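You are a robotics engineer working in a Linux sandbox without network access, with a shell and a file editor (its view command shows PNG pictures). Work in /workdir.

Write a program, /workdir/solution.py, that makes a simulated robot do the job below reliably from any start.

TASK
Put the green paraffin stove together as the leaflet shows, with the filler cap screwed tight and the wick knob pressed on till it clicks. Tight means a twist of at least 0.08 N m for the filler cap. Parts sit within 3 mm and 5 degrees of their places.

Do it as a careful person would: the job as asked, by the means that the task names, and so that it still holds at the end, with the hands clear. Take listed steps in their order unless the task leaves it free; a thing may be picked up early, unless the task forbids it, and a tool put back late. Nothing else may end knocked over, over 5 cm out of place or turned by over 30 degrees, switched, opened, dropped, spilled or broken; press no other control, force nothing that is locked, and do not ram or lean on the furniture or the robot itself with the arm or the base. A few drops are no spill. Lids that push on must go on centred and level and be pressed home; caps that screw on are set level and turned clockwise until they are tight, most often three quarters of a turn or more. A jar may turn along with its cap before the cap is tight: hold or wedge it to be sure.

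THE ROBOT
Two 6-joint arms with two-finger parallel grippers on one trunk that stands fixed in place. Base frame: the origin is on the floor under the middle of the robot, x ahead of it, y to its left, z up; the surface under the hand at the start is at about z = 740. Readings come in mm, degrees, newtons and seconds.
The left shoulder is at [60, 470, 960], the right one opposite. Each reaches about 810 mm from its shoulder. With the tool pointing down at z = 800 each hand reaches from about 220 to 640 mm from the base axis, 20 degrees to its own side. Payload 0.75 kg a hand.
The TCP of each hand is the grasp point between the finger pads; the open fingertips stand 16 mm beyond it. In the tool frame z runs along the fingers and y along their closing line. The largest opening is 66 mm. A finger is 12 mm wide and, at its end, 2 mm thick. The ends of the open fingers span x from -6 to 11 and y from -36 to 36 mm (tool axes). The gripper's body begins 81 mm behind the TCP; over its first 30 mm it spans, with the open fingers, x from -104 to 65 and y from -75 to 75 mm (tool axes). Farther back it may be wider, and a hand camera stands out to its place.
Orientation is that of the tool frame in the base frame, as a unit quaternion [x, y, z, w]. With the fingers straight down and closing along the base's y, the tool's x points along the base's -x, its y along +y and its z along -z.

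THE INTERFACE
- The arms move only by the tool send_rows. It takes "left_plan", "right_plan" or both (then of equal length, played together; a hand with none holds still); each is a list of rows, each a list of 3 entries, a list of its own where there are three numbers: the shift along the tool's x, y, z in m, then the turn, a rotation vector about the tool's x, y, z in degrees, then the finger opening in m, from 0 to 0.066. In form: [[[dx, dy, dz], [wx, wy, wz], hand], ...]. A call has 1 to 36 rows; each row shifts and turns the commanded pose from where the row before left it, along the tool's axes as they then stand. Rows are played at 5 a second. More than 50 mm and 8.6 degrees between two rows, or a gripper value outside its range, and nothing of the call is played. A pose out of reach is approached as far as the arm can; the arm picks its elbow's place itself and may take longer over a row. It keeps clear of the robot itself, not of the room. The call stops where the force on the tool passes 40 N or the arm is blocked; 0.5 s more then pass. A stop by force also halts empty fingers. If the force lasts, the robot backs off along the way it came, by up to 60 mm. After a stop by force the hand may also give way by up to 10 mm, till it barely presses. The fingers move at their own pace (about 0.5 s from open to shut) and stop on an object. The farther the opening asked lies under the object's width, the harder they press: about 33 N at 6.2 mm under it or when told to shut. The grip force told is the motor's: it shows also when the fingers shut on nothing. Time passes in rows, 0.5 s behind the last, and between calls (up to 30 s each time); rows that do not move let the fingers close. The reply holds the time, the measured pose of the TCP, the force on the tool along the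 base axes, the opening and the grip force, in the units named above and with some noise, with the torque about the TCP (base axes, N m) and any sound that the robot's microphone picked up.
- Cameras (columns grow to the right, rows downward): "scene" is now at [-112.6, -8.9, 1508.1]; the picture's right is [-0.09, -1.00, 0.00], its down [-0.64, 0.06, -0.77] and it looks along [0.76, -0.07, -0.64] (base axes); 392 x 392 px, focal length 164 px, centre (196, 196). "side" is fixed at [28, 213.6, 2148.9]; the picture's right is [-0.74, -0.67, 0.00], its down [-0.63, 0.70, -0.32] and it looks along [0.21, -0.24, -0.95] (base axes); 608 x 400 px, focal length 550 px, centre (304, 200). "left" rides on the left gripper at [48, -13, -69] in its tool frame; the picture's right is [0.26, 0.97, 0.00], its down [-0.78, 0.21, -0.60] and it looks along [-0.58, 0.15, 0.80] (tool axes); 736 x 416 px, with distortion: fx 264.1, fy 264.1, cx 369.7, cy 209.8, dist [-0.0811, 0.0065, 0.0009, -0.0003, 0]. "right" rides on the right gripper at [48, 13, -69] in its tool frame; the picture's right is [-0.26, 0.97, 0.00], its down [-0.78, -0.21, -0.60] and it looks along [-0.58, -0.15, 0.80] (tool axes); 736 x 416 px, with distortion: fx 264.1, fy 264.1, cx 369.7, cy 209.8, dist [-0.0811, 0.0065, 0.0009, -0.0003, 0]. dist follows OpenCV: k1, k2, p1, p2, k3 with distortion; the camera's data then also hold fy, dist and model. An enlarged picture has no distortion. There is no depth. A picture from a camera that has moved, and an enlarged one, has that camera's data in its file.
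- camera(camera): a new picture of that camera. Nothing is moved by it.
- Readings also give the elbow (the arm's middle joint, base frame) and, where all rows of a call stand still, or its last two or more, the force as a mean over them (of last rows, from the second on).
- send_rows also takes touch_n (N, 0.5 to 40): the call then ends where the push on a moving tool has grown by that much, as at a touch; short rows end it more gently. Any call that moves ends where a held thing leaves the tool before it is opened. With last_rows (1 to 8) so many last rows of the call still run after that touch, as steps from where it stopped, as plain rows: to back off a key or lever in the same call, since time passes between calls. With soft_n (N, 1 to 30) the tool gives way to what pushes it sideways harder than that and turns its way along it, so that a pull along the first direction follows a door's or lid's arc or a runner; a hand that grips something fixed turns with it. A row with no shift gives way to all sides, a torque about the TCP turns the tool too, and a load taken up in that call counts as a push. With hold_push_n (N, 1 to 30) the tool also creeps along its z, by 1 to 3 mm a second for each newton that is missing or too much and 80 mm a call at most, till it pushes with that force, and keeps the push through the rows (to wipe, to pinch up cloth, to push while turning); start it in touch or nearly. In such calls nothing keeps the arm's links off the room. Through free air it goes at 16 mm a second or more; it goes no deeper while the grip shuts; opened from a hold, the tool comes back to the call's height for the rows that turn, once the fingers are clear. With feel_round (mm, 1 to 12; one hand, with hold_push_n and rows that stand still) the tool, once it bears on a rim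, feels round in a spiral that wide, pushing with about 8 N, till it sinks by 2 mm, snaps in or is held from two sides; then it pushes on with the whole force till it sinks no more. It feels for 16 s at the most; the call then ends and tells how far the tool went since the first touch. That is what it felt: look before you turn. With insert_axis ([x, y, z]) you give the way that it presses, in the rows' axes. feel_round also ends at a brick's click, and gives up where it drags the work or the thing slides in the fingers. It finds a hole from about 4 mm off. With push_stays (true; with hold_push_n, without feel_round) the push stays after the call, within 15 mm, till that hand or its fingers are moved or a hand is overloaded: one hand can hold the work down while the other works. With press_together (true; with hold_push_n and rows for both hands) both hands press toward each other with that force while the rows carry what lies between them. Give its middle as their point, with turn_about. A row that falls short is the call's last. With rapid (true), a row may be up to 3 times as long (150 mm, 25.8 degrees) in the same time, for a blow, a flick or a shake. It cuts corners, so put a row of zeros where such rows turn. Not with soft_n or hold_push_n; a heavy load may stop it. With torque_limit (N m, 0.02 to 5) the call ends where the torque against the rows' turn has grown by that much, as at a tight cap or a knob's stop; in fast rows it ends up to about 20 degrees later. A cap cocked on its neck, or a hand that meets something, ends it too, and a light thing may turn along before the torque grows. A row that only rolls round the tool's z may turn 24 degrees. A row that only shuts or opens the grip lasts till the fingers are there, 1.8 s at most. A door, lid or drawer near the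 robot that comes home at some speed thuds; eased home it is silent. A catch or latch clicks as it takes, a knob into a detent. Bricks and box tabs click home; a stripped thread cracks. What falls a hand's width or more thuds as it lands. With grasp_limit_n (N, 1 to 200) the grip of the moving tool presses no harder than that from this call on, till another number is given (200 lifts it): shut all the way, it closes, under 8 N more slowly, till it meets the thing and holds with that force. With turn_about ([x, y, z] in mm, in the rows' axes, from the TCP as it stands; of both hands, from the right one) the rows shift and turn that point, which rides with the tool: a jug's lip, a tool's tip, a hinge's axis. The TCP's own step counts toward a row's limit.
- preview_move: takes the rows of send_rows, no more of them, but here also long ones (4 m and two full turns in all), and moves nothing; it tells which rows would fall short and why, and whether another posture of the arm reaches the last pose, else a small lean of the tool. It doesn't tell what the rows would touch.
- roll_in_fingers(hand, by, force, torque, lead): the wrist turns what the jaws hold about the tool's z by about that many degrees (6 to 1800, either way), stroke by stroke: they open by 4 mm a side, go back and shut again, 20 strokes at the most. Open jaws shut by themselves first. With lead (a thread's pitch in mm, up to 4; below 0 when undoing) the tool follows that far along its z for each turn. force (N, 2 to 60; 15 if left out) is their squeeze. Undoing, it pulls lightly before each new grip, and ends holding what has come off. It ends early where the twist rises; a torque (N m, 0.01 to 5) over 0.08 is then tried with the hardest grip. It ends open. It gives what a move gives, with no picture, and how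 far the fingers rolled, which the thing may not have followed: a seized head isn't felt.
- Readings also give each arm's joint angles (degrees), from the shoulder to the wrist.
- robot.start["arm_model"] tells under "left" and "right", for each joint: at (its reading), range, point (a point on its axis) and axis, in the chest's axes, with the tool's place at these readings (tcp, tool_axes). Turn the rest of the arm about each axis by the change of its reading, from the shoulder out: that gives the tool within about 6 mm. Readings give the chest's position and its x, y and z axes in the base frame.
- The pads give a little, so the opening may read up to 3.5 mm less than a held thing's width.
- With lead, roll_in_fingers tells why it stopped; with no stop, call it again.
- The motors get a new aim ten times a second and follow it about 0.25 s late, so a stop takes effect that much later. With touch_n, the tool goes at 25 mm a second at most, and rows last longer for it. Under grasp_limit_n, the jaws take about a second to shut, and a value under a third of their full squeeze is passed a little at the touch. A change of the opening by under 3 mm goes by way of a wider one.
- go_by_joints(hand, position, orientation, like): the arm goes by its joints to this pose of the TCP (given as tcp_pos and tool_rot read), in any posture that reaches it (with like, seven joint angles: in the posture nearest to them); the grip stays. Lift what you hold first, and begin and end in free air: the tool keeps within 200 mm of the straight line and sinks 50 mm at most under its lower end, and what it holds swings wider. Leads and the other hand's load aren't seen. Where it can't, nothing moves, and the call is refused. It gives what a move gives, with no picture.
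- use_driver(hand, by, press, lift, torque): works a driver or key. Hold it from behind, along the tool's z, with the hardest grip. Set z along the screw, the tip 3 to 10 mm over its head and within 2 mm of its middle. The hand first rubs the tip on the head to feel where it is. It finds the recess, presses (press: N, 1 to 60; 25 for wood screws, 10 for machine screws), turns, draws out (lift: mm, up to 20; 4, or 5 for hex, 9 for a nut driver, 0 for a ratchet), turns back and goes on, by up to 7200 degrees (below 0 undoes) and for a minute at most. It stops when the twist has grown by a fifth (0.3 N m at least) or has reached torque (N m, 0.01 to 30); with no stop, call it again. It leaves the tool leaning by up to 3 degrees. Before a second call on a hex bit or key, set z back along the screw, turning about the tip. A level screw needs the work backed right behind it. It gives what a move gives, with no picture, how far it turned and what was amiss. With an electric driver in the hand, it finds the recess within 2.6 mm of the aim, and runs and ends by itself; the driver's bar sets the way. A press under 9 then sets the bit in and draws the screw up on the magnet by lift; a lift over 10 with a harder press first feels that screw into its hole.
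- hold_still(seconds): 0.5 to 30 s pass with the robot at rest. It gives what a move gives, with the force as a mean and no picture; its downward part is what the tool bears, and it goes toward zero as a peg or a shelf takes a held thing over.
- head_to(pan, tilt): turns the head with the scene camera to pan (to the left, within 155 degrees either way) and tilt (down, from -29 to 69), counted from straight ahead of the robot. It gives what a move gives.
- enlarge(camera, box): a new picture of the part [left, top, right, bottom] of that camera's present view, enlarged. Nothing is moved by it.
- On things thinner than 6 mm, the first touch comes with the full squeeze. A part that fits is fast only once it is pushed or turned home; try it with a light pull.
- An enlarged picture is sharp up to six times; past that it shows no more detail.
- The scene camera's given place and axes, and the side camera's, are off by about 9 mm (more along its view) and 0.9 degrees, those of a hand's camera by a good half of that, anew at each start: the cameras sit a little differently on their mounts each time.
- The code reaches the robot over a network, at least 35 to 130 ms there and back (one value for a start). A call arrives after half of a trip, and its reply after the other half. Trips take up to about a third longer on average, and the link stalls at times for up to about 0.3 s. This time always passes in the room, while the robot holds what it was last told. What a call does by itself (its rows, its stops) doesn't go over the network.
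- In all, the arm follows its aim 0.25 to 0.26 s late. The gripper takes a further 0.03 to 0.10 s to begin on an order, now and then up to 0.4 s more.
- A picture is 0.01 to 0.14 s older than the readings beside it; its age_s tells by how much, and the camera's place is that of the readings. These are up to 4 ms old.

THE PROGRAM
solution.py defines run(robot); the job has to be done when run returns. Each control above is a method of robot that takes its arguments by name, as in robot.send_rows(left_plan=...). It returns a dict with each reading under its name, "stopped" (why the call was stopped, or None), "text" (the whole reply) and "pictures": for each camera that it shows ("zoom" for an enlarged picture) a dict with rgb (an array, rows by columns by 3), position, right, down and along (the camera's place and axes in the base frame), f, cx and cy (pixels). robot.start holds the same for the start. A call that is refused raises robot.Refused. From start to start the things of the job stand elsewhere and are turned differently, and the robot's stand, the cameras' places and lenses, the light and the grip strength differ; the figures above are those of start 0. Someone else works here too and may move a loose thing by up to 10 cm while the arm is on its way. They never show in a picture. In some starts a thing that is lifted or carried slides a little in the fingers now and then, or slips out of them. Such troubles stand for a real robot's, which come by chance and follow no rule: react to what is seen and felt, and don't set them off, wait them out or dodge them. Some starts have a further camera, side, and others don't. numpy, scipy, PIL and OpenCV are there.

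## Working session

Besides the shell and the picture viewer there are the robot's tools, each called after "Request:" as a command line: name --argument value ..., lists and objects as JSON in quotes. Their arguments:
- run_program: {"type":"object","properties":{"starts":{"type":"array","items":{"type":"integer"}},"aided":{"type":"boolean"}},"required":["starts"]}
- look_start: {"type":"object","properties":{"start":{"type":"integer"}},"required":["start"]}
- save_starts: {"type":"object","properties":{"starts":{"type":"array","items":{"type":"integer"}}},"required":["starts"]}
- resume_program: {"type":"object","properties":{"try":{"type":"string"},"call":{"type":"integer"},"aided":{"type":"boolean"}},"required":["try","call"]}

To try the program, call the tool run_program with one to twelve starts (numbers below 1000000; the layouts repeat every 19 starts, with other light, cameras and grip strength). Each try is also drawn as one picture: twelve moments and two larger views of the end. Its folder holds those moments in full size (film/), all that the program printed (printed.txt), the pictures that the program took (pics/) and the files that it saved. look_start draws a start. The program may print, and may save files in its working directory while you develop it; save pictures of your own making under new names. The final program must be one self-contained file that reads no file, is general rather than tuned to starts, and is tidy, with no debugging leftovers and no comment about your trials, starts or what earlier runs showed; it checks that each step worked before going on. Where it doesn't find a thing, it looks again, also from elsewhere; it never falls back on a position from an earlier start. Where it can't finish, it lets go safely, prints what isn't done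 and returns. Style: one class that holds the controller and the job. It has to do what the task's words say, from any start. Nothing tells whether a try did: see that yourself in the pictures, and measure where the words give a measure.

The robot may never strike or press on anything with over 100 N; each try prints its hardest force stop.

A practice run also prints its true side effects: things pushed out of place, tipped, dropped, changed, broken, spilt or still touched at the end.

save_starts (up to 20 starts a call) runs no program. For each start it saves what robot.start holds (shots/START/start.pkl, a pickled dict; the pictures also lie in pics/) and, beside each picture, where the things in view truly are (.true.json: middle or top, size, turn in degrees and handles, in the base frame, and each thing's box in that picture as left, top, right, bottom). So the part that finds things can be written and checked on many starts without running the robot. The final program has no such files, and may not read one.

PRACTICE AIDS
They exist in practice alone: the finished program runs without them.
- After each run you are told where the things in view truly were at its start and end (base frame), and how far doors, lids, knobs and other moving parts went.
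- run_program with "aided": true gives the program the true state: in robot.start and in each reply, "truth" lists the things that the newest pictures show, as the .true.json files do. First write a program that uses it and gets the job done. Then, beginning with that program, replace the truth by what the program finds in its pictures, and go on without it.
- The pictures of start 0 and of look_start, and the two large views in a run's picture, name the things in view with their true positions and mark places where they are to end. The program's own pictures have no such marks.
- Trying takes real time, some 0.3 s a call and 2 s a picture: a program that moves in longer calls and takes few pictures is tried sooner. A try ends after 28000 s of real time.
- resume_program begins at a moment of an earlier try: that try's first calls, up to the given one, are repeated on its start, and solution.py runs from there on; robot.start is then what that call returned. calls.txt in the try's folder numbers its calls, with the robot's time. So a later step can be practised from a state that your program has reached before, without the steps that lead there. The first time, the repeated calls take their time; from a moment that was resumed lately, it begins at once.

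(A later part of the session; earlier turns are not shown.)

View /workdir/tmp/b.png

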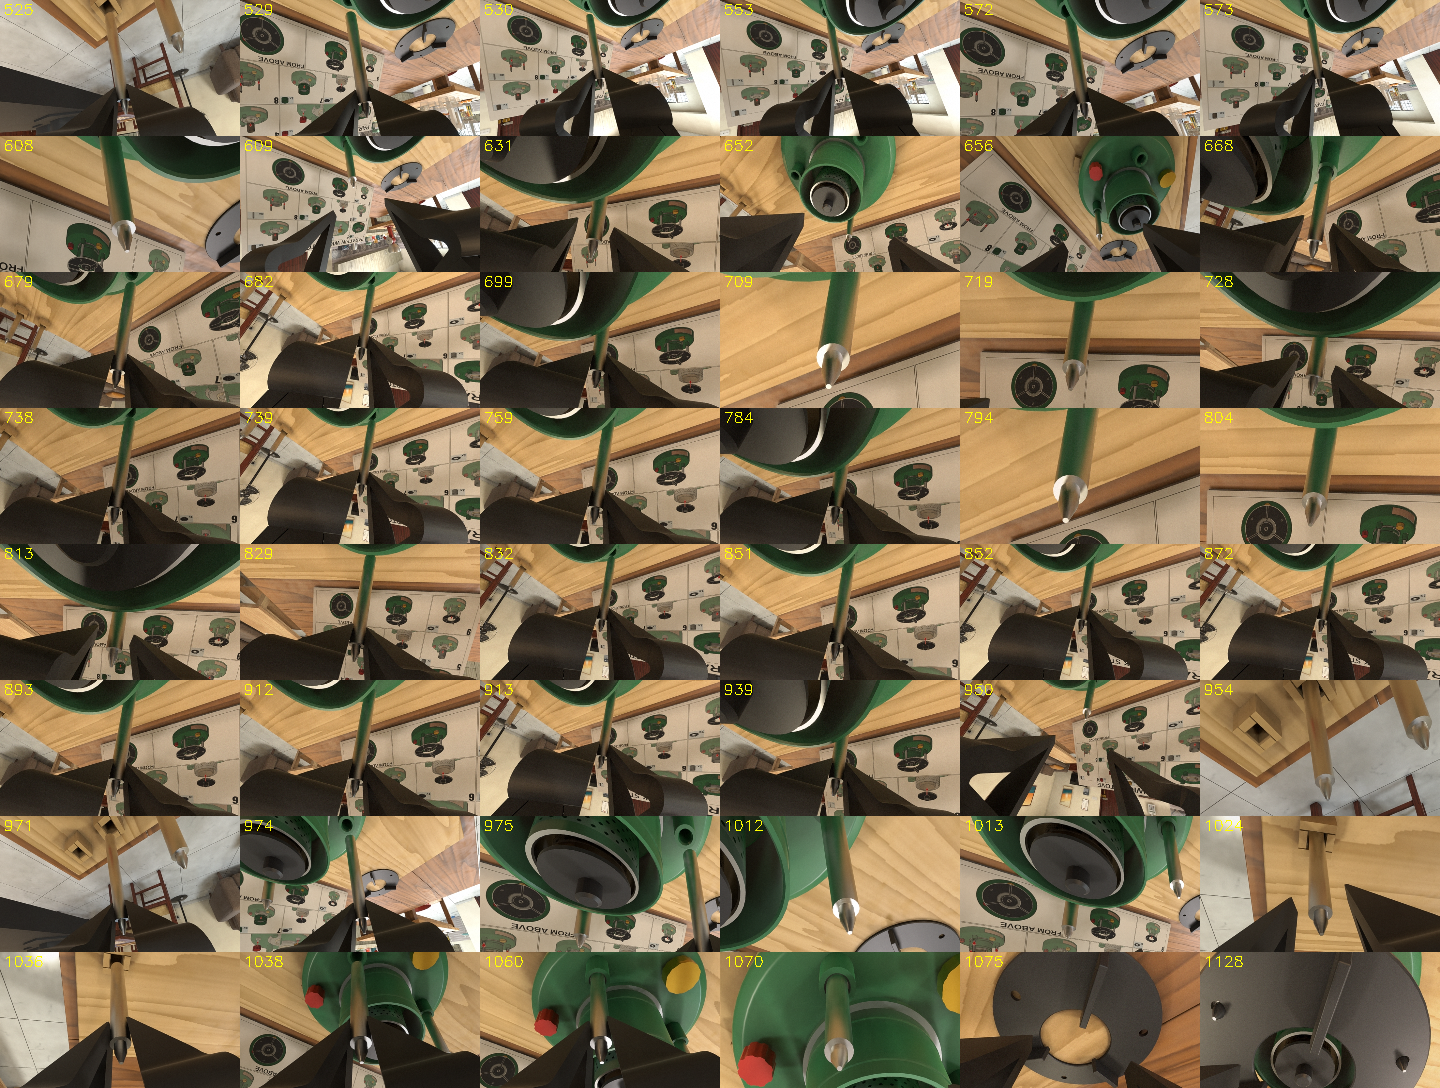

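View /workdir/tmp/c.png

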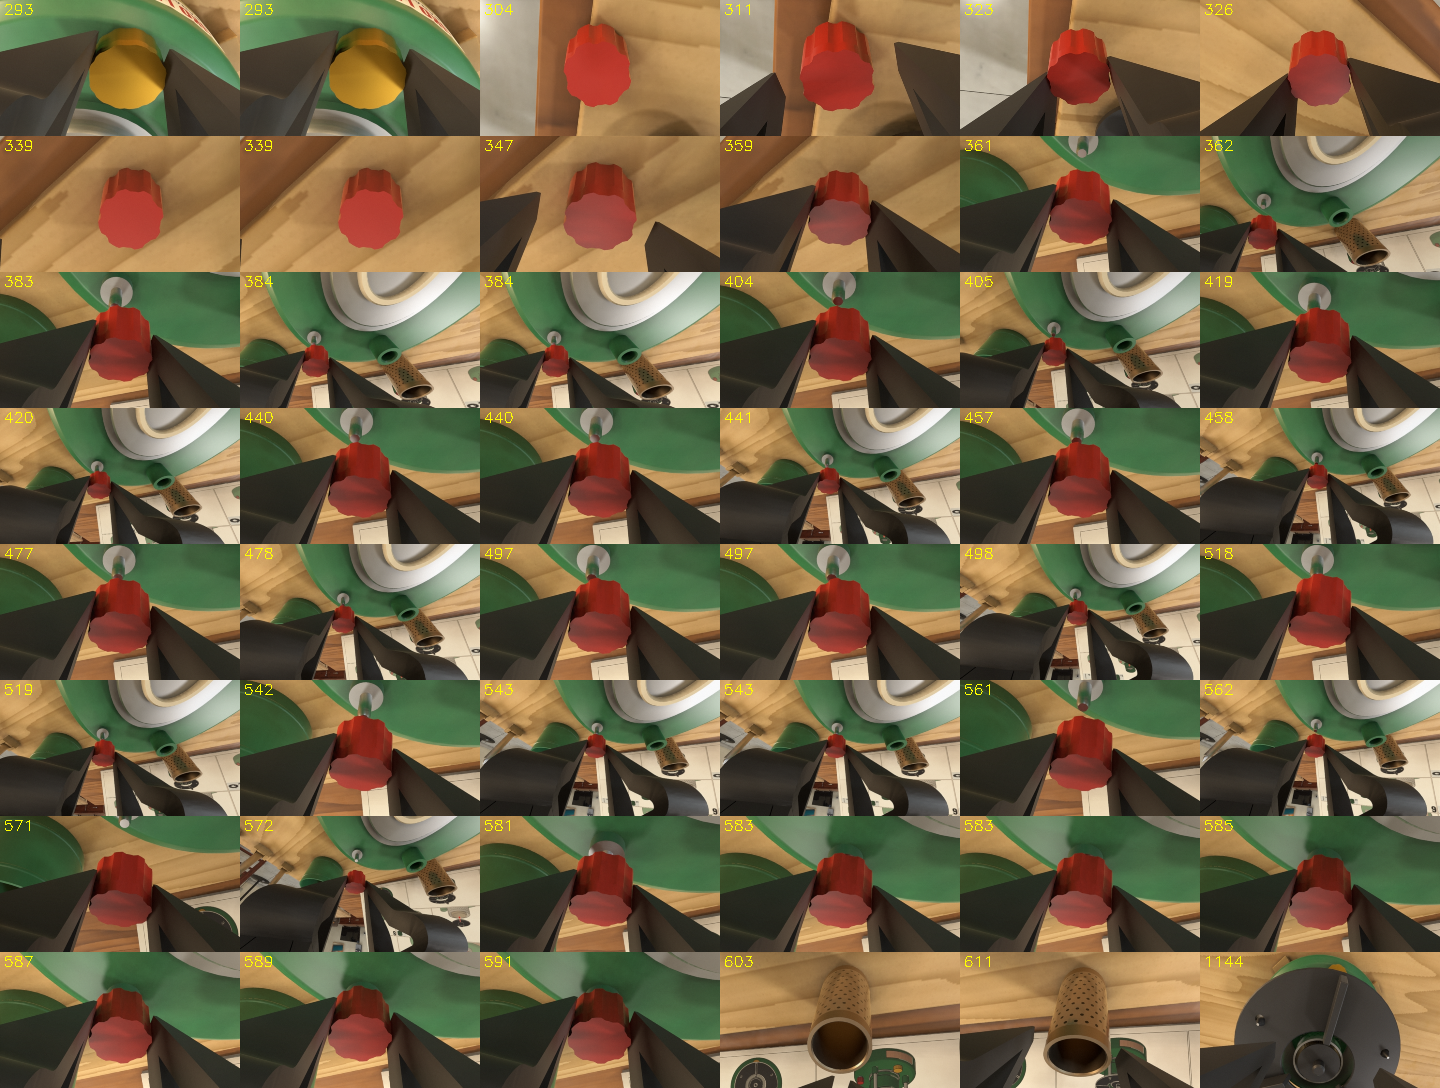

